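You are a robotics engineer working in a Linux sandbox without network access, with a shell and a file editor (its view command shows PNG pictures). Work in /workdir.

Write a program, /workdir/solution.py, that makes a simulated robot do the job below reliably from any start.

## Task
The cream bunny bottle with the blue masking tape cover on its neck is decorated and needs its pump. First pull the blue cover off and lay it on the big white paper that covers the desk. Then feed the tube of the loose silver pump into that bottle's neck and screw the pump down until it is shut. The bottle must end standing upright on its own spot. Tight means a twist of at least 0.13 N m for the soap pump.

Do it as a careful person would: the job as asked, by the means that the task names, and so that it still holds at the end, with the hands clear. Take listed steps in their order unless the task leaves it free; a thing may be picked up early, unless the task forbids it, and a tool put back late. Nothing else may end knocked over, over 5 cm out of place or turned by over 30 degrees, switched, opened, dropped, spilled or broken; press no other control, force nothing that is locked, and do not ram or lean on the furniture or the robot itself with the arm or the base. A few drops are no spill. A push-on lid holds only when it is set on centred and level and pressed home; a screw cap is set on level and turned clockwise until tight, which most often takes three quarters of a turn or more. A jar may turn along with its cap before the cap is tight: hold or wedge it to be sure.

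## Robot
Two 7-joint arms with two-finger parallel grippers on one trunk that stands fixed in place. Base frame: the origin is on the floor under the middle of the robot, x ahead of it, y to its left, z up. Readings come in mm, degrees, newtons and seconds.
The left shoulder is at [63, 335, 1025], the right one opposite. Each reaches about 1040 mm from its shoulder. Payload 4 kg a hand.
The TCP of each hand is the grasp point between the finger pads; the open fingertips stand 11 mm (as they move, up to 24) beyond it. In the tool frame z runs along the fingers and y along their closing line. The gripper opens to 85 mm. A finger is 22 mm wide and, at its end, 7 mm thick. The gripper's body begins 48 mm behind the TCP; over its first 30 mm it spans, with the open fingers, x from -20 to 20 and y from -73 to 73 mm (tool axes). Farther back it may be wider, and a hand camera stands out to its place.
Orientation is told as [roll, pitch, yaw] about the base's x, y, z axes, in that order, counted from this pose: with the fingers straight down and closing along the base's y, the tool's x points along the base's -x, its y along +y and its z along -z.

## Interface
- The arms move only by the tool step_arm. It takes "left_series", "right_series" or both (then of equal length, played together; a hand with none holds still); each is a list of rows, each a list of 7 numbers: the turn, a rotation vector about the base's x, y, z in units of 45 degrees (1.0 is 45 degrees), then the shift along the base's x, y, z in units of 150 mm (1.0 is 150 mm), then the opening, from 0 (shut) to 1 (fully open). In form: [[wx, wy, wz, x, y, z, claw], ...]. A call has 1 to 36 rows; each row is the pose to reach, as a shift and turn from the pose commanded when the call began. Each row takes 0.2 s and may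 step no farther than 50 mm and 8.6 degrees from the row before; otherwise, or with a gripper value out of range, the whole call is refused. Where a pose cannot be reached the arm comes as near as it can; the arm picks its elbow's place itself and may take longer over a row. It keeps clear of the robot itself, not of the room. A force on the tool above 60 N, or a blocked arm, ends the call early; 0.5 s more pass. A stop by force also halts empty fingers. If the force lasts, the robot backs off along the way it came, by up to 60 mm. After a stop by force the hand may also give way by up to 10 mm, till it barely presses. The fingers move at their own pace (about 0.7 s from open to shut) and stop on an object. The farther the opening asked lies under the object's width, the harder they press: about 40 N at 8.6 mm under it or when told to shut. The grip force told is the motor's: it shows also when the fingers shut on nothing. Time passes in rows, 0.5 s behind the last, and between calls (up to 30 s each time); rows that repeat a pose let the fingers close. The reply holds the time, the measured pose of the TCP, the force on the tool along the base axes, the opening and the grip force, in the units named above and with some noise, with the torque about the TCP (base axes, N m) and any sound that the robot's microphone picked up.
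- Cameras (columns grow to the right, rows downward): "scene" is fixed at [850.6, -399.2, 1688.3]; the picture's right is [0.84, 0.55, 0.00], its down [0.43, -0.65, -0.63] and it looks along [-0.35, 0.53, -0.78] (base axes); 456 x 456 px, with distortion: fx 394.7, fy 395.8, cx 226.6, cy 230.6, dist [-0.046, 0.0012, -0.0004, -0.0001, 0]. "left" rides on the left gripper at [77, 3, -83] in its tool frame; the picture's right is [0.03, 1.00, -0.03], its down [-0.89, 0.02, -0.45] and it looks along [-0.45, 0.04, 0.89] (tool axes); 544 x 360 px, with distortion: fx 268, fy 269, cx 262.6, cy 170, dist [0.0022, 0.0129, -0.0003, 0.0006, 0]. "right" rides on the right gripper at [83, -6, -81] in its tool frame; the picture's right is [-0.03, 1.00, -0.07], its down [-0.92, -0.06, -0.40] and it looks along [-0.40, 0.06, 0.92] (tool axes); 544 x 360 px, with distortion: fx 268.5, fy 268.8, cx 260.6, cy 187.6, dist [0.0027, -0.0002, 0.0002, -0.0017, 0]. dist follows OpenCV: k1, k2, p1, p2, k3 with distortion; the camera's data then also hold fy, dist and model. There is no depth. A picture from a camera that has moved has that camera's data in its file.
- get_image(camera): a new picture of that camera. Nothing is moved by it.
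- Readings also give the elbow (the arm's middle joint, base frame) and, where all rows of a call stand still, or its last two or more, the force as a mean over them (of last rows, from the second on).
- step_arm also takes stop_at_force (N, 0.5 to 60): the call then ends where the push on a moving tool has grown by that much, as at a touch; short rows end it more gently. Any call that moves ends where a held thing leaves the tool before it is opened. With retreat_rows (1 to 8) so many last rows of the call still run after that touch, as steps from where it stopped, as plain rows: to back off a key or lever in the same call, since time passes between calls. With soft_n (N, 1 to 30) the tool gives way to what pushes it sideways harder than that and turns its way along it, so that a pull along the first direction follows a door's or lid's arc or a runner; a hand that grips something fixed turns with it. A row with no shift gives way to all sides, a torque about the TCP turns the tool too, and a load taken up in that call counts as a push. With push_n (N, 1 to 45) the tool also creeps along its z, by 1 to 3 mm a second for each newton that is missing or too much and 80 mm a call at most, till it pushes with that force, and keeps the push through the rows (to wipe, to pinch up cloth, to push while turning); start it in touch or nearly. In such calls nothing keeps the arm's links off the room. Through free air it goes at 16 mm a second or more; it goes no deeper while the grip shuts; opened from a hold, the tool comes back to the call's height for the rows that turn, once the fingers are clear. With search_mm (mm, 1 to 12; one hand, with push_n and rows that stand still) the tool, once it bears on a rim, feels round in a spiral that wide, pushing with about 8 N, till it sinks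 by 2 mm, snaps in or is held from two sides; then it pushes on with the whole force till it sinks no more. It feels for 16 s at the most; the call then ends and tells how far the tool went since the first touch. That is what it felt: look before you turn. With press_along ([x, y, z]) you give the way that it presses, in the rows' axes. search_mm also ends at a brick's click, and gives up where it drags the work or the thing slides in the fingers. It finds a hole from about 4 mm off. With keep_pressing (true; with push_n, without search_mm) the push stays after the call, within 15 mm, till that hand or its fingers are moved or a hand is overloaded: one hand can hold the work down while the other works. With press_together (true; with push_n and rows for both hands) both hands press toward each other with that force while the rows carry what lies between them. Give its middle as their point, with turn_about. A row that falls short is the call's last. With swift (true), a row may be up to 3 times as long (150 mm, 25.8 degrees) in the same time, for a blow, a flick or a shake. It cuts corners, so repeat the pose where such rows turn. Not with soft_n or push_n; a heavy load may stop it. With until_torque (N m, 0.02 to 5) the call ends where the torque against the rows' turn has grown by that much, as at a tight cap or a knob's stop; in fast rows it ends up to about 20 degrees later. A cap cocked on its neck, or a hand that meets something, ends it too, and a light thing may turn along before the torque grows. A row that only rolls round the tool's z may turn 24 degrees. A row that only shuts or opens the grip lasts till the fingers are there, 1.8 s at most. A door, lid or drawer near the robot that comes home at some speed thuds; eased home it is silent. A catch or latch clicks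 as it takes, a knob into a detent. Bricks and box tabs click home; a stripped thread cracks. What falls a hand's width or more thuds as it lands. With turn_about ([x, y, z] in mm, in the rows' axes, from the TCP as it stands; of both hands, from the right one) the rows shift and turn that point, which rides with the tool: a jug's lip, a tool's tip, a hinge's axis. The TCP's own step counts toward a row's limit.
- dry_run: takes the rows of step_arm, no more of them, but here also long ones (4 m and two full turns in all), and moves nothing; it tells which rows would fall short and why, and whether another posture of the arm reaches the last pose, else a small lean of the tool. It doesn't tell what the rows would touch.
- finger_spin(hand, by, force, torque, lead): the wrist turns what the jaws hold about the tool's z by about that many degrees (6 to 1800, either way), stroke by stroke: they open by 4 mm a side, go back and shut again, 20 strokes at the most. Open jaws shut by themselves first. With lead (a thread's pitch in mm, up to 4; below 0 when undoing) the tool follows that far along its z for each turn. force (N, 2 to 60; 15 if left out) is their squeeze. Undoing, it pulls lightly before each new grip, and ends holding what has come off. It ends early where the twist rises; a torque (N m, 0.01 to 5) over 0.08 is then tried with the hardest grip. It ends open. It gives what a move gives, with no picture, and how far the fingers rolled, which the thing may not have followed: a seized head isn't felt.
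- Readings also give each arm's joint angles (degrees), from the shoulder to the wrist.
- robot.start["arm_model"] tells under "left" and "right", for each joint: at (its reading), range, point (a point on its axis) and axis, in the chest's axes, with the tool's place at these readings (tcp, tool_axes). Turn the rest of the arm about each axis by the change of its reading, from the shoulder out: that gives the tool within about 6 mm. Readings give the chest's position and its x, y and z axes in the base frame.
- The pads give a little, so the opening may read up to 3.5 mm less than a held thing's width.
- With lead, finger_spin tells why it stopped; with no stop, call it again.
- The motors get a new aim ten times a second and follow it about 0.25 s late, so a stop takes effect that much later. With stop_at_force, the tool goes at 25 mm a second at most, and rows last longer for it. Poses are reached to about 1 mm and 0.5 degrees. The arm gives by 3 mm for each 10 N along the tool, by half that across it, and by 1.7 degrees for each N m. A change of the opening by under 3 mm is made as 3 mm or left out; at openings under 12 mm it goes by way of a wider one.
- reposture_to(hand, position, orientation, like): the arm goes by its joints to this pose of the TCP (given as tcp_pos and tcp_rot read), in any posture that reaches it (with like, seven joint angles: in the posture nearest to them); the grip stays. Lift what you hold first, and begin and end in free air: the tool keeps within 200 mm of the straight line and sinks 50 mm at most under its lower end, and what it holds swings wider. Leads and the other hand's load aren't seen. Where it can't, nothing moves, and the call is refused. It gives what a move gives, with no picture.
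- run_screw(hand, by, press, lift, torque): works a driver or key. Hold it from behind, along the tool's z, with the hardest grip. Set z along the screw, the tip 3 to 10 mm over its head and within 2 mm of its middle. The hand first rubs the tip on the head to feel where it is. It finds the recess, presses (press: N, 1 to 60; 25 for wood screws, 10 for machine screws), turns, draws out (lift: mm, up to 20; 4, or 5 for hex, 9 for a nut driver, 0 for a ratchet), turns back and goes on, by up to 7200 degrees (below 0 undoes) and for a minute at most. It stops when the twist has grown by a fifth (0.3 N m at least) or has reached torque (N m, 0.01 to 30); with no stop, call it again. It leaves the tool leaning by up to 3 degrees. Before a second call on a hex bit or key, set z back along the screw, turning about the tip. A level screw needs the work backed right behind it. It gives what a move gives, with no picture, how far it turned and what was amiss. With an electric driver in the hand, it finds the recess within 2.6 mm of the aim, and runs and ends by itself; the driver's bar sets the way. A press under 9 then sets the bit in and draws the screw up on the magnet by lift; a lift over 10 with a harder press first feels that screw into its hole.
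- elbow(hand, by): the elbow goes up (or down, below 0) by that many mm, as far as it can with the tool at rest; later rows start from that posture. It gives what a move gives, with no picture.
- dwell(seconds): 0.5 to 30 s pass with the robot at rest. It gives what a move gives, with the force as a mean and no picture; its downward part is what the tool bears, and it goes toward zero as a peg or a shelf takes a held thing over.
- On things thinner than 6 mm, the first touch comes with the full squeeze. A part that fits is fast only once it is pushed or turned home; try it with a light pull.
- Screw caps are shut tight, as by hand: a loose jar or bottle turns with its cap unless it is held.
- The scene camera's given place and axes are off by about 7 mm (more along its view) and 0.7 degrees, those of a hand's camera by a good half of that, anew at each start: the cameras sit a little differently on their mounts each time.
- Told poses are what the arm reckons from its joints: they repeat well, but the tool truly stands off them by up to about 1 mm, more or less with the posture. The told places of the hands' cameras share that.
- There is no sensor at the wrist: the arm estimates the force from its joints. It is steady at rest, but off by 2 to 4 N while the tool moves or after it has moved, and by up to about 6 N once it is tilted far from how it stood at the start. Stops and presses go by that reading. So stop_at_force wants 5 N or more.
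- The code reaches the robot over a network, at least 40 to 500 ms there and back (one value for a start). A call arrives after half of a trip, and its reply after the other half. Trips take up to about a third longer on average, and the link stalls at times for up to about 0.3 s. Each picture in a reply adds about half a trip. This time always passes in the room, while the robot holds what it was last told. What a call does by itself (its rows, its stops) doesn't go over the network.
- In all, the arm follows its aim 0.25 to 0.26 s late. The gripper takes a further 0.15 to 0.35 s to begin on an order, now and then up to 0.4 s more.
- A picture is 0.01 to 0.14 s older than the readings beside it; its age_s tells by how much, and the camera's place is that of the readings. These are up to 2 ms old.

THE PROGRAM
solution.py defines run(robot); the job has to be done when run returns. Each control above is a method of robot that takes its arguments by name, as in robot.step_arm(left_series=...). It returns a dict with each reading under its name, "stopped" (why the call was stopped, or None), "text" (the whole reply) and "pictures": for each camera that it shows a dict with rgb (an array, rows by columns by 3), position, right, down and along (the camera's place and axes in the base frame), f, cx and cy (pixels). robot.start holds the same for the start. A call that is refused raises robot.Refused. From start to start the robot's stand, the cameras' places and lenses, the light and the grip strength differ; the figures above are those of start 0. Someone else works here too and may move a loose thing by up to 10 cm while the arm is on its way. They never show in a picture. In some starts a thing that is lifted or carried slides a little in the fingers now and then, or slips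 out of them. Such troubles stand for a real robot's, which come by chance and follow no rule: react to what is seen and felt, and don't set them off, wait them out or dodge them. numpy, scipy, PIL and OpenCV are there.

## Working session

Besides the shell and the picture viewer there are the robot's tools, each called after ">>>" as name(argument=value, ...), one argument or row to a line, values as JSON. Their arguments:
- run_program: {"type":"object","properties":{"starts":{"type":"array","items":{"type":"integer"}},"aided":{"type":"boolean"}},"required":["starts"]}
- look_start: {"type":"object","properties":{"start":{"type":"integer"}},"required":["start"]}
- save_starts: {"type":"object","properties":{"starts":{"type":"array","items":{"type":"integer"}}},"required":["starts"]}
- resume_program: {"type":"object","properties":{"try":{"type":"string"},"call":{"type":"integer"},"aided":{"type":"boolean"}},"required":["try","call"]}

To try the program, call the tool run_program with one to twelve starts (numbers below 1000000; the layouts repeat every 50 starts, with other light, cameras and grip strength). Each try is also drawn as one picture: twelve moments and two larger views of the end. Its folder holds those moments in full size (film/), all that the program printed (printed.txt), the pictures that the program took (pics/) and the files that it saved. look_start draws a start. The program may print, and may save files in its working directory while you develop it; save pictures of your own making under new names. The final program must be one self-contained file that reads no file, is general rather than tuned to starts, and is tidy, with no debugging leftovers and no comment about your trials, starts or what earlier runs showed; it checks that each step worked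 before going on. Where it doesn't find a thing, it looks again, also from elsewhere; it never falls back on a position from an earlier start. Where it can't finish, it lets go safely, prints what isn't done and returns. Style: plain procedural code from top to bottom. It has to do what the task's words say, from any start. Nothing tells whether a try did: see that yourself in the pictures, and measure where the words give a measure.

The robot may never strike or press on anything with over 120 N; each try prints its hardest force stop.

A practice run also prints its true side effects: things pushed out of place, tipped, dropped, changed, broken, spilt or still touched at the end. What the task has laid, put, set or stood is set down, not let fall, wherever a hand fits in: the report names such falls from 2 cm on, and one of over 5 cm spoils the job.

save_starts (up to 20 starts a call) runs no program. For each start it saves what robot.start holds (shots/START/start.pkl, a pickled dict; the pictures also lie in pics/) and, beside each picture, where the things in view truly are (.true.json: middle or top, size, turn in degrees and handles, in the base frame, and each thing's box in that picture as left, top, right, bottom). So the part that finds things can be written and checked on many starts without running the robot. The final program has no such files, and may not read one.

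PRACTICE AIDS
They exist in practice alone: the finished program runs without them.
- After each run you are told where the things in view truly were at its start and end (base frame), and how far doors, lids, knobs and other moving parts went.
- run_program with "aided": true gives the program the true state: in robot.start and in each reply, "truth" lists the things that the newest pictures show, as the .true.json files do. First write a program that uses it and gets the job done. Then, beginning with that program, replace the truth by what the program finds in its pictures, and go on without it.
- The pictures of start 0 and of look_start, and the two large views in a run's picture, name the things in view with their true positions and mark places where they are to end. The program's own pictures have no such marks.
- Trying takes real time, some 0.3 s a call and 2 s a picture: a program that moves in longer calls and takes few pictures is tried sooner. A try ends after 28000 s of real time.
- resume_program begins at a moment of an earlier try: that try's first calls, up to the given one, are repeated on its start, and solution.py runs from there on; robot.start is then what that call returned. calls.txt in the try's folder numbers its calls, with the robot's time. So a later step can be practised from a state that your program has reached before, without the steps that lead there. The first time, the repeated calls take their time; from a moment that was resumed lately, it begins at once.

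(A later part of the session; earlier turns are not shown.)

```bash
cd /workdir; mkdir -p dev; cat > dev/mont.py <<'E'
import pickle,cv2,numpy as np,json
for b in range(0,50,12):
    ims=[]
    for i in range(b,b+12):
        if i>=50: ims.append(np.zeros((456,456,3),np.uint8)); continue
        s=pickle.load(open(f'shots/{i}/start.pkl','rb'))
        im=s['pictures']['scene']['rgb'][:,:,::-1].copy()
        im=cv2.resize(im,(456,456))
        cv2.putText(im,str(i),(5,25),0,0.9,(0,255,255),2)
        ims.append(im)
    cv2.imwrite(f'dev/m{b}.png',np.vstack([np.hstack(ims[r*4:r*4+4]) for r in range(3)]))
names={}
for i in range(50):
    T={}
    for c in ['scene','left','right']:
        for t in json.load(open(f'shots/{i}/pics/000_{c}.true.json'))['things']:
            T[t['name']]=t
    for n in T: names[n]=names.get(n,0)+1
    s=pickle.load(open(f'shots/{i}/start.pkl','rb'))
    print(i,s['left_tcp_pos'],s['right_tcp_pos'],s['pictures']['scene']['position'],s['pictures']['scene']['rgb'].shape)
    for n in ['soap dispenser bottle','masking tape cover','soap pump','soap pump plunger']:
        if n in T:
            t=T[n]; print('    ',n,{k:v for k,v in t.items() if k not in('name','box','moves','shut_open')})
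print(names)
E
python3 dev/mont.py
```

```text
0 [337.2, 166.6, 1186.4] [344.8, -150.3, 1208.3] [ 850.6 -399.2 1688.3] (456, 456, 3)
     soap dispenser bottle {'centre': [841.0, 101.0, 892.0], 'size': [92.0, 92.0, 160.0], 'yaw': -87.0, 'tilt': 0, 'foot_top_z': [812.0, 972.0]}
1 [518.7, 352.6, 1017.6] [442.0, -126.7, 1077.2] [ 925.2 -436.9 1331.5] (456, 456, 3)
     soap dispenser bottle {'centre': [744.0, 154.0, 803.0], 'size': [83.0, 83.0, 145.0], 'yaw': -86.0, 'tilt': 0, 'foot_top_z': [731.0, 876.0]}
     masking tape cover {'centre': [744.0, 154.0, 870.0], 'size': [31.0, 31.0, 20.0], 'yaw': -86.0, 'tilt': 0, 'foot_top_z': [860.0, 880.0]}
     soap pump {'centre': [686.0, -37.0, 745.0], 'size': [32.0, 32.0, 135.0], 'yaw': -85.0, 'tilt': 89, 'foot_top_z': [724.0, 766.0]}
     soap pump plunger {'centre': [598.0, -43.0, 745.0], 'handles': [[592.0, -53.0, 747.0]], 'axis': [0.99, 0.16, -0.02], 'now': -0.0}
2 [456.7, 293.9, 1056.1] [439.5, -134.6, 1090.9] [ 804.4 -434.8 1438.6] (456, 456, 3)
     soap dispenser bottle {'centre': [742.0, 181.0, 798.0], 'size': [82.0, 82.0, 144.0], 'yaw': -84.0, 'tilt': 0, 'foot_top_z': [726.0, 870.0]}
     masking tape cover {'centre': [742.0, 181.0, 864.0], 'size': [31.0, 31.0, 20.0], 'yaw': -84.0, 'tilt': 0, 'foot_top_z': [853.0, 874.0]}
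     soap pump {'centre': [691.0, -10.0, 740.0], 'size': [32.0, 32.0, 134.0], 'yaw': -84.0, 'tilt': 89, 'foot_top_z': [719.0, 761.0]}
     soap pump plunger {'centre': [603.0, -19.0, 740.0], 'handles': [[598.0, -29.0, 742.0]], 'axis': [0.98, 0.19, -0.02], 'now': -0.0}
3 [438.1, 140.5, 1105.5] [403.4, -221.5, 1109.8] [ 942.9  324.  1548.5] (456, 456, 3)
     soap dispenser bottle {'centre': [789.0, 38.0, 816.0], 'size': [84.0, 84.0, 146.0], 'yaw': -90.0, 'tilt': 0, 'foot_top_z': [743.0, 889.0]}
     masking tape cover {'centre': [789.0, 38.0, 883.0], 'size': [32.0, 32.0, 20.0], 'yaw': -90.0, 'tilt': 0, 'foot_top_z': [873.0, 894.0]}
     soap pump {'centre': [718.0, -153.0, 757.0], 'size': [32.0, 32.0, 137.0], 'yaw': -90.0, 'tilt': 89, 'foot_top_z': [736.0, 778.0]}
     soap pump plunger {'centre': [629.0, -152.0, 757.0], 'handles': [[622.0, -161.0, 760.0]], 'axis': [1.0, 0.09, -0.02], 'now': -0.0}
4 [506.1, 198.3, 1033.6] [484.3, -248.5, 1075.4] [ 904.9  418.2 1515.4] (456, 456, 3)
     soap dispenser bottle {'centre': [829.0, 73.0, 802.0], 'size': [83.0, 83.0, 145.0], 'yaw': -91.0, 'tilt': 0, 'foot_top_z': [729.0, 874.0]}
     masking tape cover {'centre': [829.0, 73.0, 868.0], 'size': [31.0, 31.0, 20.0], 'yaw': -91.0, 'tilt': 0, 'foot_top_z': [858.0, 878.0]}
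     soap pump {'centre': [756.0, -115.0, 743.0], 'size': [32.0, 32.0, 135.0], 'yaw': -91.0, 'tilt': 89, 'foot_top_z': [723.0, 764.0]}
     soap pump plunger {'centre': [667.0, -112.0, 743.0], 'handles': [[660.0, -121.0, 745.0]], 'axis': [1.0, 0.06, -0.02], 'now': -0.0}
5 [525.5, 271.2, 1013.9] [507.1, -195.5, 1041.0] [ 921.8 -319.1 1496.2] (456, 456, 3)
     soap dispenser bottle {'centre': [759.0, 123.0, 810.0], 'size': [82.0, 82.0, 144.0], 'yaw': -83.0, 'tilt': 0, 'foot_top_z': [738.0, 882.0]}
     masking tape cover {'centre': [759.0, 123.0, 876.0], 'size': [31.0, 31.0, 20.0], 'yaw': -83.0, 'tilt': 0, 'foot_top_z': [866.0, 886.0]}
     soap pump {'centre': [712.0, -70.0, 752.0], 'size': [32.0, 32.0, 134.0], 'yaw': -83.0, 'tilt': 89, 'foot_top_z': [731.0, 773.0]}
     soap pump plunger {'centre': [625.0, -80.0, 752.0], 'handles': [[620.0, -90.0, 754.0]], 'axis': [0.98, 0.21, -0.02], 'now': -0.0}
6 [465.8, 280.3, 1060.7] [426.5, -171.2, 1083.4] [ 978.5 -753.5 1653.6] (456, 456, 3)
     soap dispenser bottle {'centre': [802.0, 103.0, 800.0], 'size': [82.0, 82.0, 143.0], 'yaw': -87.0, 'tilt': 0, 'foot_top_z': [729.0, 872.0]}
     masking tape cover {'centre': [802.0, 103.0, 866.0], 'size': [31.0, 31.0, 20.0], 'yaw': -87.0, 'tilt': 0, 'foot_top_z': [856.0, 876.0]}
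     soap pump {'centre': [742.0, -85.0, 743.0], 'size': [31.0, 31.0, 134.0], 'yaw': -87.0, 'tilt': 89, 'foot_top_z': [722.0, 763.0]}
     soap pump plunger {'centre': [654.0, -88.0, 742.0], 'handles': [[648.0, -98.0, 745.0]], 'axis': [0.99, 0.13, -0.02], 'now': -0.0}
7 [388.8, 245.8, 1111.8] [441.0, -130.6, 1082.1] [ 694.8  704.4 1380. ] (456, 456, 3)
     soap dispenser bottle {'centre': [790.0, 139.0, 808.0], 'size': [84.0, 84.0, 146.0], 'yaw': -88.0, 'tilt': 0, 'foot_top_z': [735.0, 881.0]}
     soap pump {'centre': [726.0, -53.0, 749.0], 'size': [32.0, 32.0, 136.0], 'yaw': -88.0, 'tilt': 89, 'foot_top_z': [728.0, 770.0]}
     soap pump plunger {'centre': [637.0, -55.0, 749.0], 'handles': [[631.0, -64.0, 751.0]], 'axis': [0.99, 0.12, -0.02], 'now': -0.0}
8 [435.0, 148.6, 1129.0] [416.7, -194.8, 1083.3] [ 795.7  333.2 1587.8] (456, 456, 3)
     soap dispenser bottle {'centre': [756.0, 40.0, 862.0], 'size': [88.0, 88.0, 154.0], 'yaw': -91.0, 'tilt': 0, 'foot_top_z': [785.0, 940.0]}
     masking tape cover {'centre': [756.0, 40.0, 933.0], 'size': [33.0, 33.0, 22.0], 'yaw': -91.0, 'tilt': 0, 'foot_top_z': [922.0, 944.0]}
     soap pump {'centre': [676.0, -156.0, 801.0], 'size': [34.0, 34.0, 144.0], 'yaw': -91.0, 'tilt': 89, 'foot_top_z': [778.0, 823.0]}
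     soap pump plunger {'centre': [582.0, -153.0, 800.0], 'handles': [[575.0, -163.0, 803.0]], 'axis': [1.0, 0.07, -0.02], 'now': -0.0}
9 [444.1, 312.9, 1068.5] [516.6, -168.7, 1002.2] [1113.7  932.2 1542.1] (456, 456, 3)
     soap dispenser bottle {'centre': [812.0, 201.0, 765.0], 'size': [80.0, 80.0, 139.0], 'yaw': -83.0, 'tilt': 0, 'foot_top_z': [695.0, 834.0]}
     soap pump {'centre': [765.0, 21.0, 709.0], 'size': [31.0, 31.0, 130.0], 'yaw': -81.0, 'tilt': 89, 'foot_top_z': [689.0, 729.0]}
     soap pump plunger {'centre': [681.0, 9.0, 709.0], 'handles': [[676.0, -1.0, 711.0]], 'axis': [0.97, 0.24, -0.02], 'now': -0.0}
10 [399.5, 228.4, 1129.7] [442.5, -125.0, 1101.0] [ 801.1  496.9 1507.6] (456, 456, 3)
     soap dispenser bottle {'centre': [680.0, 111.0, 861.0], 'size': [88.0, 88.0, 154.0], 'yaw': -89.0, 'tilt': 0, 'foot_top_z': [784.0, 938.0]}
     masking tape cover {'centre': [680.0, 111.0, 931.0], 'size': [33.0, 33.0, 22.0], 'yaw': -89.0, 'tilt': 0, 'foot_top_z': [920.0, 942.0]}
     soap pump {'centre': [609.0, -89.0, 799.0], 'size': [34.0, 34.0, 144.0], 'yaw': -89.0, 'tilt': 89, 'foot_top_z': [777.0, 821.0]}
     soap pump plunger {'centre': [515.0, -90.0, 799.0], 'handles': [[508.0, -100.0, 801.0]], 'axis': [0.99, 0.11, -0.02], 'now': -0.0}
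11 [433.3, 154.5, 1083.0] [430.8, -159.9, 1117.3] [ 732.9 -575.7 1404.7] (456, 456, 3)
     soap dispenser bottle {'centre': [779.0, 62.0, 817.0], 'size': [83.0, 83.0, 145.0], 'yaw': -88.0, 'tilt': 0, 'foot_top_z': [745.0, 890.0]}
     masking tape cover {'centre': [779.0, 62.0, 884.0], 'size': [31.0, 31.0, 20.0], 'yaw': -88.0, 'tilt': 0, 'foot_top_z': [873.0, 894.0]}
     soap pump {'centre': [717.0, -128.0, 759.0], 'size': [32.0, 32.0, 135.0], 'yaw': -87.0, 'tilt': 89, 'foot_top_z': [738.0, 780.0]}
     soap pump plunger {'centre': [628.0, -131.0, 759.0], 'handles': [[622.0, -141.0, 761.0]], 'axis': [0.99, 0.14, -0.02], 'now': -0.0}
12 [512.9, 178.4, 1038.2] [517.1, -283.7, 992.6] [1140.1  132.7 1396.8] (456, 456, 3)
     soap dispenser bottle {'centre': [782.0, 25.0, 787.0], 'size': [80.0, 80.0, 140.0], 'yaw': -94.0, 'tilt': 0, 'foot_top_z': [717.0, 857.0]}
     masking tape cover {'centre': [782.0, 25.0, 851.0], 'size': [30.0, 30.0, 20.0], 'yaw': -94.0, 'tilt': 0, 'foot_top_z': [841.0, 861.0]}
     soap pump {'centre': [702.0, -149.0, 731.0], 'size': [31.0, 31.0, 131.0], 'yaw': -92.0, 'tilt': 89, 'foot_top_z': [711.0, 751.0]}
     soap pump plunger {'centre': [617.0, -146.0, 730.0], 'handles': [[610.0, -154.0, 733.0]], 'axis': [1.0, 0.06, -0.02], 'now': -0.0}
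13 [432.6, 156.4, 1131.1] [354.1, -126.5, 1183.1] [ 747.7  471.6 1579.6] (456, 456, 3)
     soap dispenser bottle {'centre': [767.0, 54.0, 884.0], 'size': [90.0, 90.0, 157.0], 'yaw': -94.0, 'tilt': 0, 'foot_top_z': [805.0, 962.0]}
     masking tape cover {'centre': [767.0, 54.0, 956.0], 'size': [34.0, 34.0, 22.0], 'yaw': -94.0, 'tilt': 0, 'foot_top_z': [945.0, 967.0]}
     soap pump plunger {'centre': [581.0, -136.0, 820.0], 'handles': [[573.0, -145.0, 823.0]], 'axis': [1.0, 0.02, -0.02], 'now': -0.0}
14 [500.8, 212.4, 1010.1] [497.3, -219.5, 1039.0] [1169.8  153.7 1403.4] (456, 456, 3)
     soap dispenser bottle {'centre': [797.0, 47.0, 781.0], 'size': [80.0, 80.0, 139.0], 'yaw': -89.0, 'tilt': 0, 'foot_top_z': [712.0, 851.0]}
     masking tape cover {'centre': [797.0, 47.0, 845.0], 'size': [30.0, 30.0, 19.0], 'yaw': -89.0, 'tilt': 0, 'foot_top_z': [835.0, 855.0]}
     soap pump {'centre': [734.0, -129.0, 725.0], 'size': [31.0, 31.0, 130.0], 'yaw': -87.0, 'tilt': 89, 'foot_top_z': [705.0, 745.0]}
     soap pump plunger {'centre': [649.0, -133.0, 725.0], 'handles': [[643.0, -142.0, 727.0]], 'axis': [0.99, 0.14, -0.02], 'now': -0.0}
15 [438.0, 138.8, 1127.2] [397.8, -231.1, 1174.1] [ 746.1  371.  1683.4] (456, 456, 3)
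     soap dispenser bottle {'centre': [841.0, -22.0, 899.0], 'size': [93.0, 93.0, 162.0], 'yaw': -94.0, 'tilt': 0, 'foot_top_z': [818.0, 980.0]}
     soap pump plunger {'centre': [649.0, -218.0, 833.0], 'handles': [[641.0, -228.0, 836.0]], 'axis': [1.0, 0.01, -0.02], 'now': -0.0}
16 [464.9, 281.6, 1074.7] [508.4, -192.0, 1031.3] [1048.9 -225.7 1569.9] (456, 456, 3)
     soap dispenser bottle {'centre': [838.0, 160.0, 779.0], 'size': [80.0, 80.0, 139.0], 'yaw': -87.0, 'tilt': 0, 'foot_top_z': [710.0, 849.0]}
     soap pump {'centre': [781.0, -20.0, 723.0], 'size': [31.0, 31.0, 130.0], 'yaw': -86.0, 'tilt': 89, 'foot_top_z': [703.0, 743.0]}
     soap pump plunger {'centre': [696.0, -26.0, 723.0], 'handles': [[690.0, -35.0, 725.0]], 'axis': [0.99, 0.16, -0.02], 'now': -0.0}
17 [391.8, 240.5, 1174.6] [364.7, -93.4, 1138.3] [ 753.2  601.2 1563.4] (456, 456, 3)
     soap dispenser bottle {'centre': [779.0, 181.0, 872.0], 'size': [90.0, 90.0, 157.0], 'yaw': -85.0, 'tilt': 0, 'foot_top_z': [793.0, 950.0]}
     soap pump plunger {'centre': [625.0, -36.0, 808.0], 'handles': [[618.0, -46.0, 811.0]], 'axis': [0.98, 0.17, -0.02], 'now': -0.0}
18 [419.8, 188.1, 1132.2] [416.8, -193.7, 1140.1] [ 857.4  501.7 1536.6] (456, 456, 3)
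     soap dispenser bottle {'centre': [817.0, 77.0, 878.0], 'size': [90.0, 90.0, 157.0], 'yaw': -93.0, 'tilt': 0, 'foot_top_z': [799.0, 956.0]}
     soap pump {'centre': [730.0, -121.0, 815.0], 'size': [35.0, 35.0, 146.0], 'yaw': -93.0, 'tilt': 89, 'foot_top_z': [792.0, 837.0]}
     soap pump plunger {'centre': [634.0, -116.0, 814.0], 'handles': [[626.0, -126.0, 817.0]], 'axis': [1.0, 0.04, -0.02], 'now': -0.0}
19 [421.0, 185.0, 1142.7] [384.9, -252.3, 1158.9] [ 906.5 -530.2 1593.4] (456, 456, 3)
     soap dispenser bottle {'centre': [817.0, 3.0, 890.0], 'size': [91.0, 91.0, 158.0], 'yaw': -92.0, 'tilt': 0, 'foot_top_z': [811.0, 970.0]}
     soap pump {'centre': [733.0, -201.0, 827.0], 'size': [35.0, 35.0, 148.0], 'yaw': -92.0, 'tilt': 89, 'foot_top_z': [804.0, 849.0]}
     soap pump plunger {'centre': [636.0, -196.0, 826.0], 'handles': [[628.0, -206.0, 829.0]], 'axis': [1.0, 0.05, -0.02], 'now': -0.0}
20 [423.6, 179.0, 1103.7] [435.4, -148.3, 1061.4] [1027.8 -847.9 1492.1] (456, 456, 3)
     soap dispenser bottle {'centre': [776.0, 60.0, 801.0], 'size': [83.0, 83.0, 144.0], 'yaw': -94.0, 'tilt': 0, 'foot_top_z': [728.0, 873.0]}
     masking tape cover {'centre': [776.0, 60.0, 866.0], 'size': [31.0, 31.0, 20.0], 'yaw': -94.0, 'tilt': 0, 'foot_top_z': [856.0, 877.0]}
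     soap pump {'centre': [695.0, -121.0, 743.0], 'size': [32.0, 32.0, 134.0], 'yaw': -93.0, 'tilt': 89, 'foot_top_z': [722.0, 763.0]}
     soap pump plunger {'centre': [607.0, -115.0, 742.0], 'handles': [[600.0, -123.0, 745.0]], 'axis': [1.0, 0.03, -0.02], 'now': -0.0}
21 [514.0, 176.1, 1020.5] [482.8, -248.7, 1015.9] [ 801.7 -634.6 1298.5] (456, 456, 3)
     soap dispenser bottle {'centre': [792.0, 2.0, 780.0], 'size': [80.0, 80.0, 140.0], 'yaw': -97.0, 'tilt': 0, 'foot_top_z': [710.0, 850.0]}
     masking tape cover {'centre': [792.0, 2.0, 844.0], 'size': [30.0, 30.0, 20.0], 'yaw': -97.0, 'tilt': 0, 'foot_top_z': [835.0, 854.0]}
     soap pump {'centre': [703.0, -169.0, 724.0], 'size': [31.0, 31.0, 131.0], 'yaw': -95.0, 'tilt': 89, 'foot_top_z': [704.0, 744.0]}
     soap pump plunger {'centre': [618.0, -161.0, 723.0], 'handles': [[611.0, -169.0, 726.0]], 'axis': [1.0, 0.0, -0.02], 'now': -0.0}
22 [488.7, 237.9, 1053.8] [482.0, -250.9, 1031.0] [ 640.6  568.  1421.8] (456, 456, 3)
     soap dispenser bottle {'centre': [790.0, 40.0, 800.0], 'size': [83.0, 83.0, 144.0], 'yaw': -96.0, 'tilt': 0, 'foot_top_z': [728.0, 872.0]}
     masking tape cover {'centre': [790.0, 40.0, 866.0], 'size': [31.0, 31.0, 20.0], 'yaw': -96.0, 'tilt': 0, 'foot_top_z': [856.0, 876.0]}
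     soap pump {'centre': [702.0, -139.0, 742.0], 'size': [32.0, 32.0, 135.0], 'yaw': -95.0, 'tilt': 89, 'foot_top_z': [721.0, 762.0]}
     soap pump plunger {'centre': [614.0, -129.0, 742.0], 'handles': [[607.0, -138.0, 744.0]], 'axis': [1.0, -0.01, -0.02], 'now': -0.0}
23 [420.6, 186.1, 1114.7] [475.2, -261.7, 1017.2] [ 771.2  510.2 1499.5] (456, 456, 3)
     soap dispenser bottle {'centre': [809.0, 8.0, 803.0], 'size': [82.0, 82.0, 144.0], 'yaw': -94.0, 'tilt': 0, 'foot_top_z': [731.0, 875.0]}
     soap pump {'centre': [727.0, -173.0, 745.0], 'size': [32.0, 32.0, 134.0], 'yaw': -94.0, 'tilt': 89, 'foot_top_z': [724.0, 766.0]}
     soap pump plunger {'centre': [639.0, -166.0, 745.0], 'handles': [[632.0, -175.0, 747.0]], 'axis': [1.0, 0.02, -0.02], 'now': -0.0}
24 [509.3, 188.7, 1047.8] [482.1, -251.2, 1034.7] [ 807.5  524.8 1402.7] (456, 456, 3)
     soap dispenser bottle {'centre': [838.0, -34.0, 767.0], 'size': [79.0, 79.0, 139.0], 'yaw': -96.0, 'tilt': 0, 'foot_top_z': [698.0, 836.0]}
     soap pump {'centre': [754.0, -200.0, 711.0], 'size': [30.0, 30.0, 129.0], 'yaw': -94.0, 'tilt': 89, 'foot_top_z': [691.0, 731.0]}
     soap pump plunger {'centre': [669.0, -193.0, 711.0], 'handles': [[662.0, -201.0, 713.0]], 'axis': [1.0, 0.01, -0.02], 'now': -0.0}
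25 [430.5, 163.1, 1072.4] [508.0, -192.7, 1039.7] [ 976.8  418.3 1470.7] (456, 456, 3)
     soap dispenser bottle {'centre': [839.0, 38.0, 800.0], 'size': [82.0, 82.0, 144.0], 'yaw': -93.0, 'tilt': 0, 'foot_top_z': [728.0, 871.0]}
     masking tape cover {'centre': [839.0, 38.0, 865.0], 'size': [31.0, 31.0, 20.0], 'yaw': -93.0, 'tilt': 0, 'foot_top_z': [855.0, 875.0]}
     soap pump {'centre': [760.0, -145.0, 742.0], 'size': [32.0, 32.0, 134.0], 'yaw': -93.0, 'tilt': 89, 'foot_top_z': [721.0, 762.0]}
     soap pump plunger {'centre': [673.0, -140.0, 742.0], 'handles': [[666.0, -149.0, 744.0]], 'axis': [1.0, 0.04, -0.02], 'now': -0.0}
26 [425.4, 174.3, 1117.2] [436.9, -144.6, 1114.6] [ 698.  -420.1 1549.6] (456, 456, 3)
     soap dispenser bottle {'centre': [757.0, 94.0, 856.0], 'size': [88.0, 88.0, 154.0], 'yaw': -86.0, 'tilt': 0, 'foot_top_z': [779.0, 933.0]}
     masking tape cover {'centre': [757.0, 94.0, 926.0], 'size': [33.0, 33.0, 22.0], 'yaw': -86.0, 'tilt': 0, 'foot_top_z': [916.0, 937.0]}
     soap pump {'centre': [697.0, -108.0, 794.0], 'size': [34.0, 34.0, 144.0], 'yaw': -85.0, 'tilt': 89, 'foot_top_z': [772.0, 816.0]}
     soap pump plunger {'centre': [603.0, -115.0, 794.0], 'handles': [[597.0, -125.0, 796.0]], 'axis': [0.99, 0.17, -0.02], 'now': -0.0}
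27 [427.0, 169.2, 1115.8] [402.2, -222.8, 1101.6] [ 750.1 -624.7 1502. ] (456, 456, 3)
     soap dispenser bottle {'centre': [805.0, 12.0, 886.0], 'size': [91.0, 91.0, 159.0], 'yaw': -96.0, 'tilt': 0, 'foot_top_z': [807.0, 965.0]}
     masking tape cover {'centre': [805.0, 12.0, 959.0], 'size': [34.0, 34.0, 22.0], 'yaw': -96.0, 'tilt': 0, 'foot_top_z': [948.0, 970.0]}
     soap pump {'centre': [708.0, -186.0, 822.0], 'size': [35.0, 35.0, 148.0], 'yaw': -96.0, 'tilt': 89, 'foot_top_z': [800.0, 845.0]}
     soap pump plunger {'centre': [611.0, -175.0, 822.0], 'handles': [[603.0, -184.0, 825.0]], 'axis': [1.0, -0.02, -0.02], 'now': -0.0}
28 [391.8, 240.8, 1123.2] [447.9, -104.9, 1085.3] [ 761.4 -320.5 1636.4] (456, 456, 3)
     soap dispenser bottle {'centre': [759.0, 146.0, 893.0], 'size': [93.0, 93.0, 162.0], 'yaw': -88.0, 'tilt': 0, 'foot_top_z': [812.0, 974.0]}
     masking tape cover {'centre': [759.0, 146.0, 968.0], 'size': [35.0, 35.0, 23.0], 'yaw': -88.0, 'tilt': 0, 'foot_top_z': [956.0, 979.0]}
     soap pump {'centre': [689.0, -67.0, 828.0], 'size': [36.0, 36.0, 151.0], 'yaw': -88.0, 'tilt': 89, 'foot_top_z': [805.0, 852.0]}
     soap pump plunger {'centre': [590.0, -70.0, 828.0], 'handles': [[583.0, -81.0, 831.0]], 'axis': [0.99, 0.13, -0.02], 'now': -0.0}
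29 [420.9, 185.1, 1092.4] [413.2, -202.9, 1133.0] [ 905.2 -440.4 1549.3] (456, 456, 3)
     soap dispenser bottle {'centre': [774.0, 94.0, 875.0], 'size': [91.0, 91.0, 159.0], 'yaw': -92.0, 'tilt': 0, 'foot_top_z': [796.0, 955.0]}
     masking tape cover {'centre': [774.0, 94.0, 948.0], 'size': [34.0, 34.0, 22.0], 'yaw': -92.0, 'tilt': 0, 'foot_top_z': [937.0, 959.0]}
     soap pump {'centre': [691.0, -109.0, 811.0], 'size': [35.0, 35.0, 148.0], 'yaw': -92.0, 'tilt': 89, 'foot_top_z': [789.0, 834.0]}
     soap pump plunger {'centre': [594.0, -105.0, 811.0], 'handles': [[586.0, -114.0, 814.0]], 'axis': [1.0, 0.05, -0.02], 'now': -0.0}
30 [354.6, 125.4, 1157.0] [421.1, -185.6, 1118.7] [ 682.9  557.1 1498.3] (456, 456, 3)
     soap dispenser bottle {'centre': [789.0, 68.0, 888.0], 'size': [91.0, 91.0, 159.0], 'yaw': -91.0, 'tilt': 0, 'foot_top_z': [808.0, 967.0]}
     soap pump {'centre': [707.0, -138.0, 824.0], 'size': [35.0, 35.0, 149.0], 'yaw': -92.0, 'tilt': 89, 'foot_top_z': [801.0, 847.0]}
     soap pump plunger {'centre': [609.0, -134.0, 824.0], 'handles': [[602.0, -143.0, 826.0]], 'axis': [1.0, 0.06, -0.02], 'now': -0.0}
31 [402.6, 222.2, 1157.8] [427.2, -170.2, 1089.1] [ 834.9  544.5 1519.9] (456, 456, 3)
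     soap dispenser bottle {'centre': [762.0, 87.0, 879.0], 'size': [91.0, 91.0, 158.0], 'yaw': -89.0, 'tilt': 0, 'foot_top_z': [800.0, 958.0]}
     masking tape cover {'centre': [762.0, 87.0, 951.0], 'size': [34.0, 34.0, 22.0], 'yaw': -89.0, 'tilt': 0, 'foot_top_z': [940.0, 962.0]}
     soap pump {'centre': [691.0, -121.0, 815.0], 'size': [35.0, 35.0, 148.0], 'yaw': -88.0, 'tilt': 89, 'foot_top_z': [792.0, 838.0]}
     soap pump plunger {'centre': [594.0, -123.0, 815.0], 'handles': [[587.0, -133.0, 817.0]], 'axis': [0.99, 0.12, -0.02], 'now': -0.0}
32 [427.2, 170.3, 1136.5] [325.6, -189.0, 1206.1] [ 852.1 -549.2 1623.3] (456, 456, 3)
     soap dispenser bottle {'centre': [846.0, 19.0, 895.0], 'size': [93.0, 93.0, 162.0], 'yaw': -95.0, 'tilt': 0, 'foot_top_z': [814.0, 976.0]}
33 [433.9, 152.4, 1058.0] [496.8, -219.5, 998.2] [ 843.1  466.4 1467.6] (456, 456, 3)
     soap dispenser bottle {'centre': [831.0, 46.0, 776.0], 'size': [80.0, 80.0, 140.0], 'yaw': -90.0, 'tilt': 0, 'foot_top_z': [707.0, 846.0]}
     soap pump {'centre': [764.0, -129.0, 720.0], 'size': [31.0, 31.0, 130.0], 'yaw': -88.0, 'tilt': 89, 'foot_top_z': [700.0, 740.0]}
     soap pump plunger {'centre': [679.0, -131.0, 720.0], 'handles': [[673.0, -140.0, 722.0]], 'axis': [0.99, 0.12, -0.02], 'now': -0.0}
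34 [546.5, 307.8, 983.9] [503.0, -204.5, 981.9] [ 798.9 -327.1 1526.2] (456, 456, 3)
     soap dispenser bottle {'centre': [774.0, 124.0, 769.0], 'size': [80.0, 80.0, 140.0], 'yaw': -87.0, 'tilt': 0, 'foot_top_z': [699.0, 839.0]}
     masking tape cover {'centre': [774.0, 124.0, 833.0], 'size': [30.0, 30.0, 20.0], 'yaw': -87.0, 'tilt': 0, 'foot_top_z': [823.0, 843.0]}
     soap pump {'centre': [717.0, -59.0, 713.0], 'size': [31.0, 31.0, 130.0], 'yaw': -87.0, 'tilt': 89, 'foot_top_z': [693.0, 733.0]}
     soap pump plunger {'centre': [631.0, -63.0, 713.0], 'handles': [[626.0, -72.0, 715.0]], 'axis': [0.99, 0.15, -0.02], 'now': -0.0}
35 [416.9, 193.5, 1125.0] [345.4, -148.5, 1163.0] [ 773.5 -462.9 1596.3] (456, 456, 3)
     soap dispenser bottle {'centre': [774.0, 133.0, 896.0], 'size': [92.0, 92.0, 160.0], 'yaw': -86.0, 'tilt': 0, 'foot_top_z': [816.0, 976.0]}
     masking tape cover {'centre': [774.0, 133.0, 969.0], 'size': [35.0, 35.0, 22.0], 'yaw': -86.0, 'tilt': 0, 'foot_top_z': [958.0, 980.0]}
     soap pump plunger {'centre': [615.0, -86.0, 831.0], 'handles': [[609.0, -97.0, 834.0]], 'axis': [0.99, 0.16, -0.02], 'now': -0.0}
36 [407.2, 214.3, 1094.3] [439.5, -135.1, 1067.1] [ 856.3  689.2 1332.1] (456, 456, 3)
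     soap dispenser bottle {'centre': [831.0, 119.0, 805.0], 'size': [83.0, 83.0, 145.0], 'yaw': -84.0, 'tilt': 0, 'foot_top_z': [733.0, 878.0]}
     soap pump {'centre': [781.0, -74.0, 747.0], 'size': [32.0, 32.0, 135.0], 'yaw': -84.0, 'tilt': 89, 'foot_top_z': [726.0, 768.0]}
     soap pump plunger {'centre': [693.0, -83.0, 747.0], 'handles': [[687.0, -93.0, 749.0]], 'axis': [0.98, 0.2, -0.02], 'now': -0.0}
37 [352.7, 130.6, 1158.6] [344.7, -150.7, 1185.0] [ 896.2 -443.1 1582.8] (456, 456, 3)
     soap dispenser bottle {'centre': [790.0, 51.0, 876.0], 'size': [90.0, 90.0, 157.0], 'yaw': -93.0, 'tilt': 0, 'foot_top_z': [798.0, 955.0]}
38 [361.1, 105.4, 1149.5] [409.7, -208.9, 1120.1] [1110.9 -613.2 1858.8] (456, 456, 3)
     soap dispenser bottle {'centre': [803.0, 12.0, 892.0], 'size': [91.0, 91.0, 159.0], 'yaw': -96.0, 'tilt': 0, 'foot_top_z': [812.0, 971.0]}
     soap pump {'centre': [705.0, -186.0, 828.0], 'size': [35.0, 35.0, 148.0], 'yaw': -96.0, 'tilt': 89, 'foot_top_z': [805.0, 851.0]}
     soap pump plunger {'centre': [608.0, -175.0, 828.0], 'handles': [[600.0, -184.0, 830.0]], 'axis': [1.0, -0.02, -0.02], 'now': -0.0}
39 [474.1, 266.0, 1040.4] [442.5, -125.4, 1085.0] [ 930.9  552.6 1377.1] (456, 456, 3)
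     soap dispenser bottle {'centre': [750.0, 145.0, 791.0], 'size': [81.0, 81.0, 141.0], 'yaw': -88.0, 'tilt': 0, 'foot_top_z': [720.0, 862.0]}
     masking tape cover {'centre': [750.0, 145.0, 856.0], 'size': [31.0, 31.0, 20.0], 'yaw': -88.0, 'tilt': 0, 'foot_top_z': [846.0, 866.0]}
     soap pump {'centre': [686.0, -38.0, 734.0], 'size': [31.0, 31.0, 132.0], 'yaw': -88.0, 'tilt': 89, 'foot_top_z': [714.0, 754.0]}
     soap pump plunger {'centre': [599.0, -41.0, 734.0], 'handles': [[593.0, -50.0, 736.0]], 'axis': [0.99, 0.13, -0.02], 'now': -0.0}
40 [334.7, 170.9, 1176.3] [359.0, -110.5, 1158.0] [ 704.7  658.1 1416.4] (456, 456, 3)
     soap dispenser bottle {'centre': [786.0, 72.0, 871.0], 'size': [89.0, 89.0, 155.0], 'yaw': -94.0, 'tilt': 0, 'foot_top_z': [794.0, 949.0]}
     soap pump plunger {'centre': [604.0, -116.0, 809.0], 'handles': [[596.0, -125.0, 811.0]], 'axis': [1.0, 0.03, -0.02], 'now': -0.0}
41 [433.7, 153.3, 1136.7] [434.5, -151.2, 1114.8] [ 938.4  821.2 1617.7] (456, 456, 3)
     soap dispenser bottle {'centre': [788.0, 83.0, 863.0], 'size': [89.0, 89.0, 155.0], 'yaw': -91.0, 'tilt': 0, 'foot_top_z': [785.0, 941.0]}
     masking tape cover {'centre': [788.0, 83.0, 934.0], 'size': [34.0, 34.0, 22.0], 'yaw': -91.0, 'tilt': 0, 'foot_top_z': [923.0, 945.0]}
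     soap pump {'centre': [711.0, -115.0, 800.0], 'size': [34.0, 34.0, 145.0], 'yaw': -90.0, 'tilt': 89, 'foot_top_z': [778.0, 823.0]}
     soap pump plunger {'centre': [616.0, -114.0, 800.0], 'handles': [[609.0, -124.0, 803.0]], 'axis': [1.0, 0.09, -0.02], 'now': -0.0}
42 [414.3, 199.0, 1110.1] [406.9, -213.7, 1085.4] [ 975.5 -413.7 1493.6] (456, 456, 3)
     soap dispenser bottle {'centre': [755.0, 76.0, 866.0], 'size': [89.0, 89.0, 156.0], 'yaw': -89.0, 'tilt': 0, 'foot_top_z': [788.0, 944.0]}
     masking tape cover {'centre': [755.0, 76.0, 937.0], 'size': [34.0, 34.0, 22.0], 'yaw': -89.0, 'tilt': 0, 'foot_top_z': [926.0, 948.0]}
     soap pump {'centre': [684.0, -128.0, 803.0], 'size': [34.0, 34.0, 145.0], 'yaw': -89.0, 'tilt': 89, 'foot_top_z': [781.0, 826.0]}
     soap pump plunger {'centre': [588.0, -129.0, 803.0], 'handles': [[581.0, -139.0, 805.0]], 'axis': [0.99, 0.1, -0.02], 'now': -0.0}
43 [424.3, 177.0, 1078.1] [470.3, -272.4, 1025.0] [ 848.8  523.1 1443.2] (456, 456, 3)
     soap dispenser bottle {'centre': [834.0, 11.0, 819.0], 'size': [84.0, 84.0, 146.0], 'yaw': -95.0, 'tilt': 0, 'foot_top_z': [745.0, 892.0]}
     soap pump {'centre': [747.0, -172.0, 760.0], 'size': [32.0, 32.0, 136.0], 'yaw': -95.0, 'tilt': 89, 'foot_top_z': [739.0, 781.0]}
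     soap pump plunger {'centre': [658.0, -163.0, 760.0], 'handles': [[650.0, -172.0, 762.0]], 'axis': [1.0, 0.0, -0.02], 'now': -0.0}
44 [500.4, 212.3, 1034.4] [508.1, -193.9, 1023.5] [ 859.9  571.7 1373.5] (456, 456, 3)
     soap dispenser bottle {'centre': [845.0, 51.0, 773.0], 'size': [79.0, 79.0, 138.0], 'yaw': -90.0, 'tilt': 0, 'foot_top_z': [704.0, 842.0]}
     masking tape cover {'centre': [845.0, 51.0, 837.0], 'size': [30.0, 30.0, 19.0], 'yaw': -90.0, 'tilt': 0, 'foot_top_z': [827.0, 846.0]}
     soap pump {'centre': [779.0, -122.0, 718.0], 'size': [30.0, 30.0, 129.0], 'yaw': -87.0, 'tilt': 89, 'foot_top_z': [698.0, 738.0]}
     soap pump plunger {'centre': [695.0, -125.0, 718.0], 'handles': [[689.0, -134.0, 720.0]], 'axis': [0.99, 0.14, -0.02], 'now': -0.0}
45 [431.2, 160.5, 1128.2] [422.4, -181.3, 1128.0] [ 886.6 -559.4 1391.5] (456, 456, 3)
     soap dispenser bottle {'centre': [773.0, 107.0, 878.0], 'size': [91.0, 91.0, 159.0], 'yaw': -88.0, 'tilt': 0, 'foot_top_z': [799.0, 958.0]}
     masking tape cover {'centre': [773.0, 107.0, 952.0], 'size': [34.0, 34.0, 22.0], 'yaw': -88.0, 'tilt': 0, 'foot_top_z': [940.0, 963.0]}
     soap pump {'centre': [702.0, -103.0, 814.0], 'size': [35.0, 35.0, 149.0], 'yaw': -88.0, 'tilt': 89, 'foot_top_z': [791.0, 837.0]}
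     soap pump plunger {'centre': [605.0, -105.0, 814.0], 'handles': [[598.0, -115.0, 817.0]], 'axis': [0.99, 0.12, -0.02], 'now': -0.0}
46 [413.0, 201.3, 1163.3] [438.8, -136.9, 1131.5] [ 934.  -328.4 1576.5] (456, 456, 3)
     soap dispenser bottle {'centre': [774.0, 101.0, 887.0], 'size': [90.0, 90.0, 158.0], 'yaw': -86.0, 'tilt': 0, 'foot_top_z': [808.0, 965.0]}
     masking tape cover {'centre': [774.0, 101.0, 959.0], 'size': [34.0, 34.0, 22.0], 'yaw': -86.0, 'tilt': 0, 'foot_top_z': [948.0, 970.0]}
     soap pump {'centre': [711.0, -109.0, 823.0], 'size': [35.0, 35.0, 147.0], 'yaw': -86.0, 'tilt': 89, 'foot_top_z': [800.0, 846.0]}
     soap pump plunger {'centre': [615.0, -114.0, 823.0], 'handles': [[608.0, -124.0, 825.0]], 'axis': [0.99, 0.15, -0.02], 'now': -0.0}
47 [423.3, 177.8, 1148.8] [361.1, -103.9, 1181.2] [ 896.4 -422.9 1592.8] (456, 456, 3)
     soap dispenser bottle {'centre': [836.0, 132.0, 891.0], 'size': [92.0, 92.0, 161.0], 'yaw': -84.0, 'tilt': 0, 'foot_top_z': [811.0, 972.0]}
48 [433.7, 153.1, 1086.8] [429.4, -165.2, 1106.8] [ 803.5  376.9 1525.1] (456, 456, 3)
     soap dispenser bottle {'centre': [773.0, 64.0, 798.0], 'size': [82.0, 82.0, 142.0], 'yaw': -92.0, 'tilt': 0, 'foot_top_z': [726.0, 869.0]}
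     masking tape cover {'centre': [773.0, 64.0, 863.0], 'size': [31.0, 31.0, 20.0], 'yaw': -92.0, 'tilt': 0, 'foot_top_z': [853.0, 873.0]}
     soap pump {'centre': [697.0, -117.0, 740.0], 'size': [31.0, 31.0, 133.0], 'yaw': -92.0, 'tilt': 89, 'foot_top_z': [720.0, 761.0]}
     soap pump plunger {'centre': [610.0, -113.0, 740.0], 'handles': [[603.0, -122.0, 742.0]], 'axis': [1.0, 0.05, -0.02], 'now': -0.0}
49 [436.1, 145.2, 1079.7] [508.7, -190.5, 1002.9] [ 728.7  544.1 1359.8] (456, 456, 3)
     soap dispenser bottle {'centre': [769.0, 45.0, 771.0], 'size': [80.0, 80.0, 140.0], 'yaw': -93.0, 'tilt': 0, 'foot_top_z': [701.0, 842.0]}
     masking tape cover {'centre': [769.0, 45.0, 836.0], 'size': [30.0, 30.0, 20.0], 'yaw': -93.0, 'tilt': 0, 'foot_top_z': [826.0, 845.0]}
     soap pump {'centre': [692.0, -132.0, 715.0], 'size': [31.0, 31.0, 131.0], 'yaw': -93.0, 'tilt': 89, 'foot_top_z': [695.0, 735.0]}
     soap pump plunger {'centre': [607.0, -127.0, 715.0], 'handles': [[600.0, -136.0, 717.0]], 'axis': [1.0, 0.04, -0.02], 'now': -0.0}
{'soap dispenser bottle': 50, 'glitter jar lid': 15, 'glitter jar': 15, 'kitchen roll': 11, 'flat paintbrush': 14, 'masking tape cover': 31, 'frog money bank': 6, 'soap pump plunger': 46, 'soap pump': 41, 'scalloped paper plate': 3, 'wrapped napkin pack': 3, 'gel pen cap': 2, 'wooden stir stick': 3, 'funnel': 6, 'dark wax jar lid': 2, 'dark wax jar': 2, 'wood stain jar lid': 11, 'wood stain jar': 10, 'wooden gift tag': 3, 'wide paintbrush': 1, 'small paintbrush': 1}
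```

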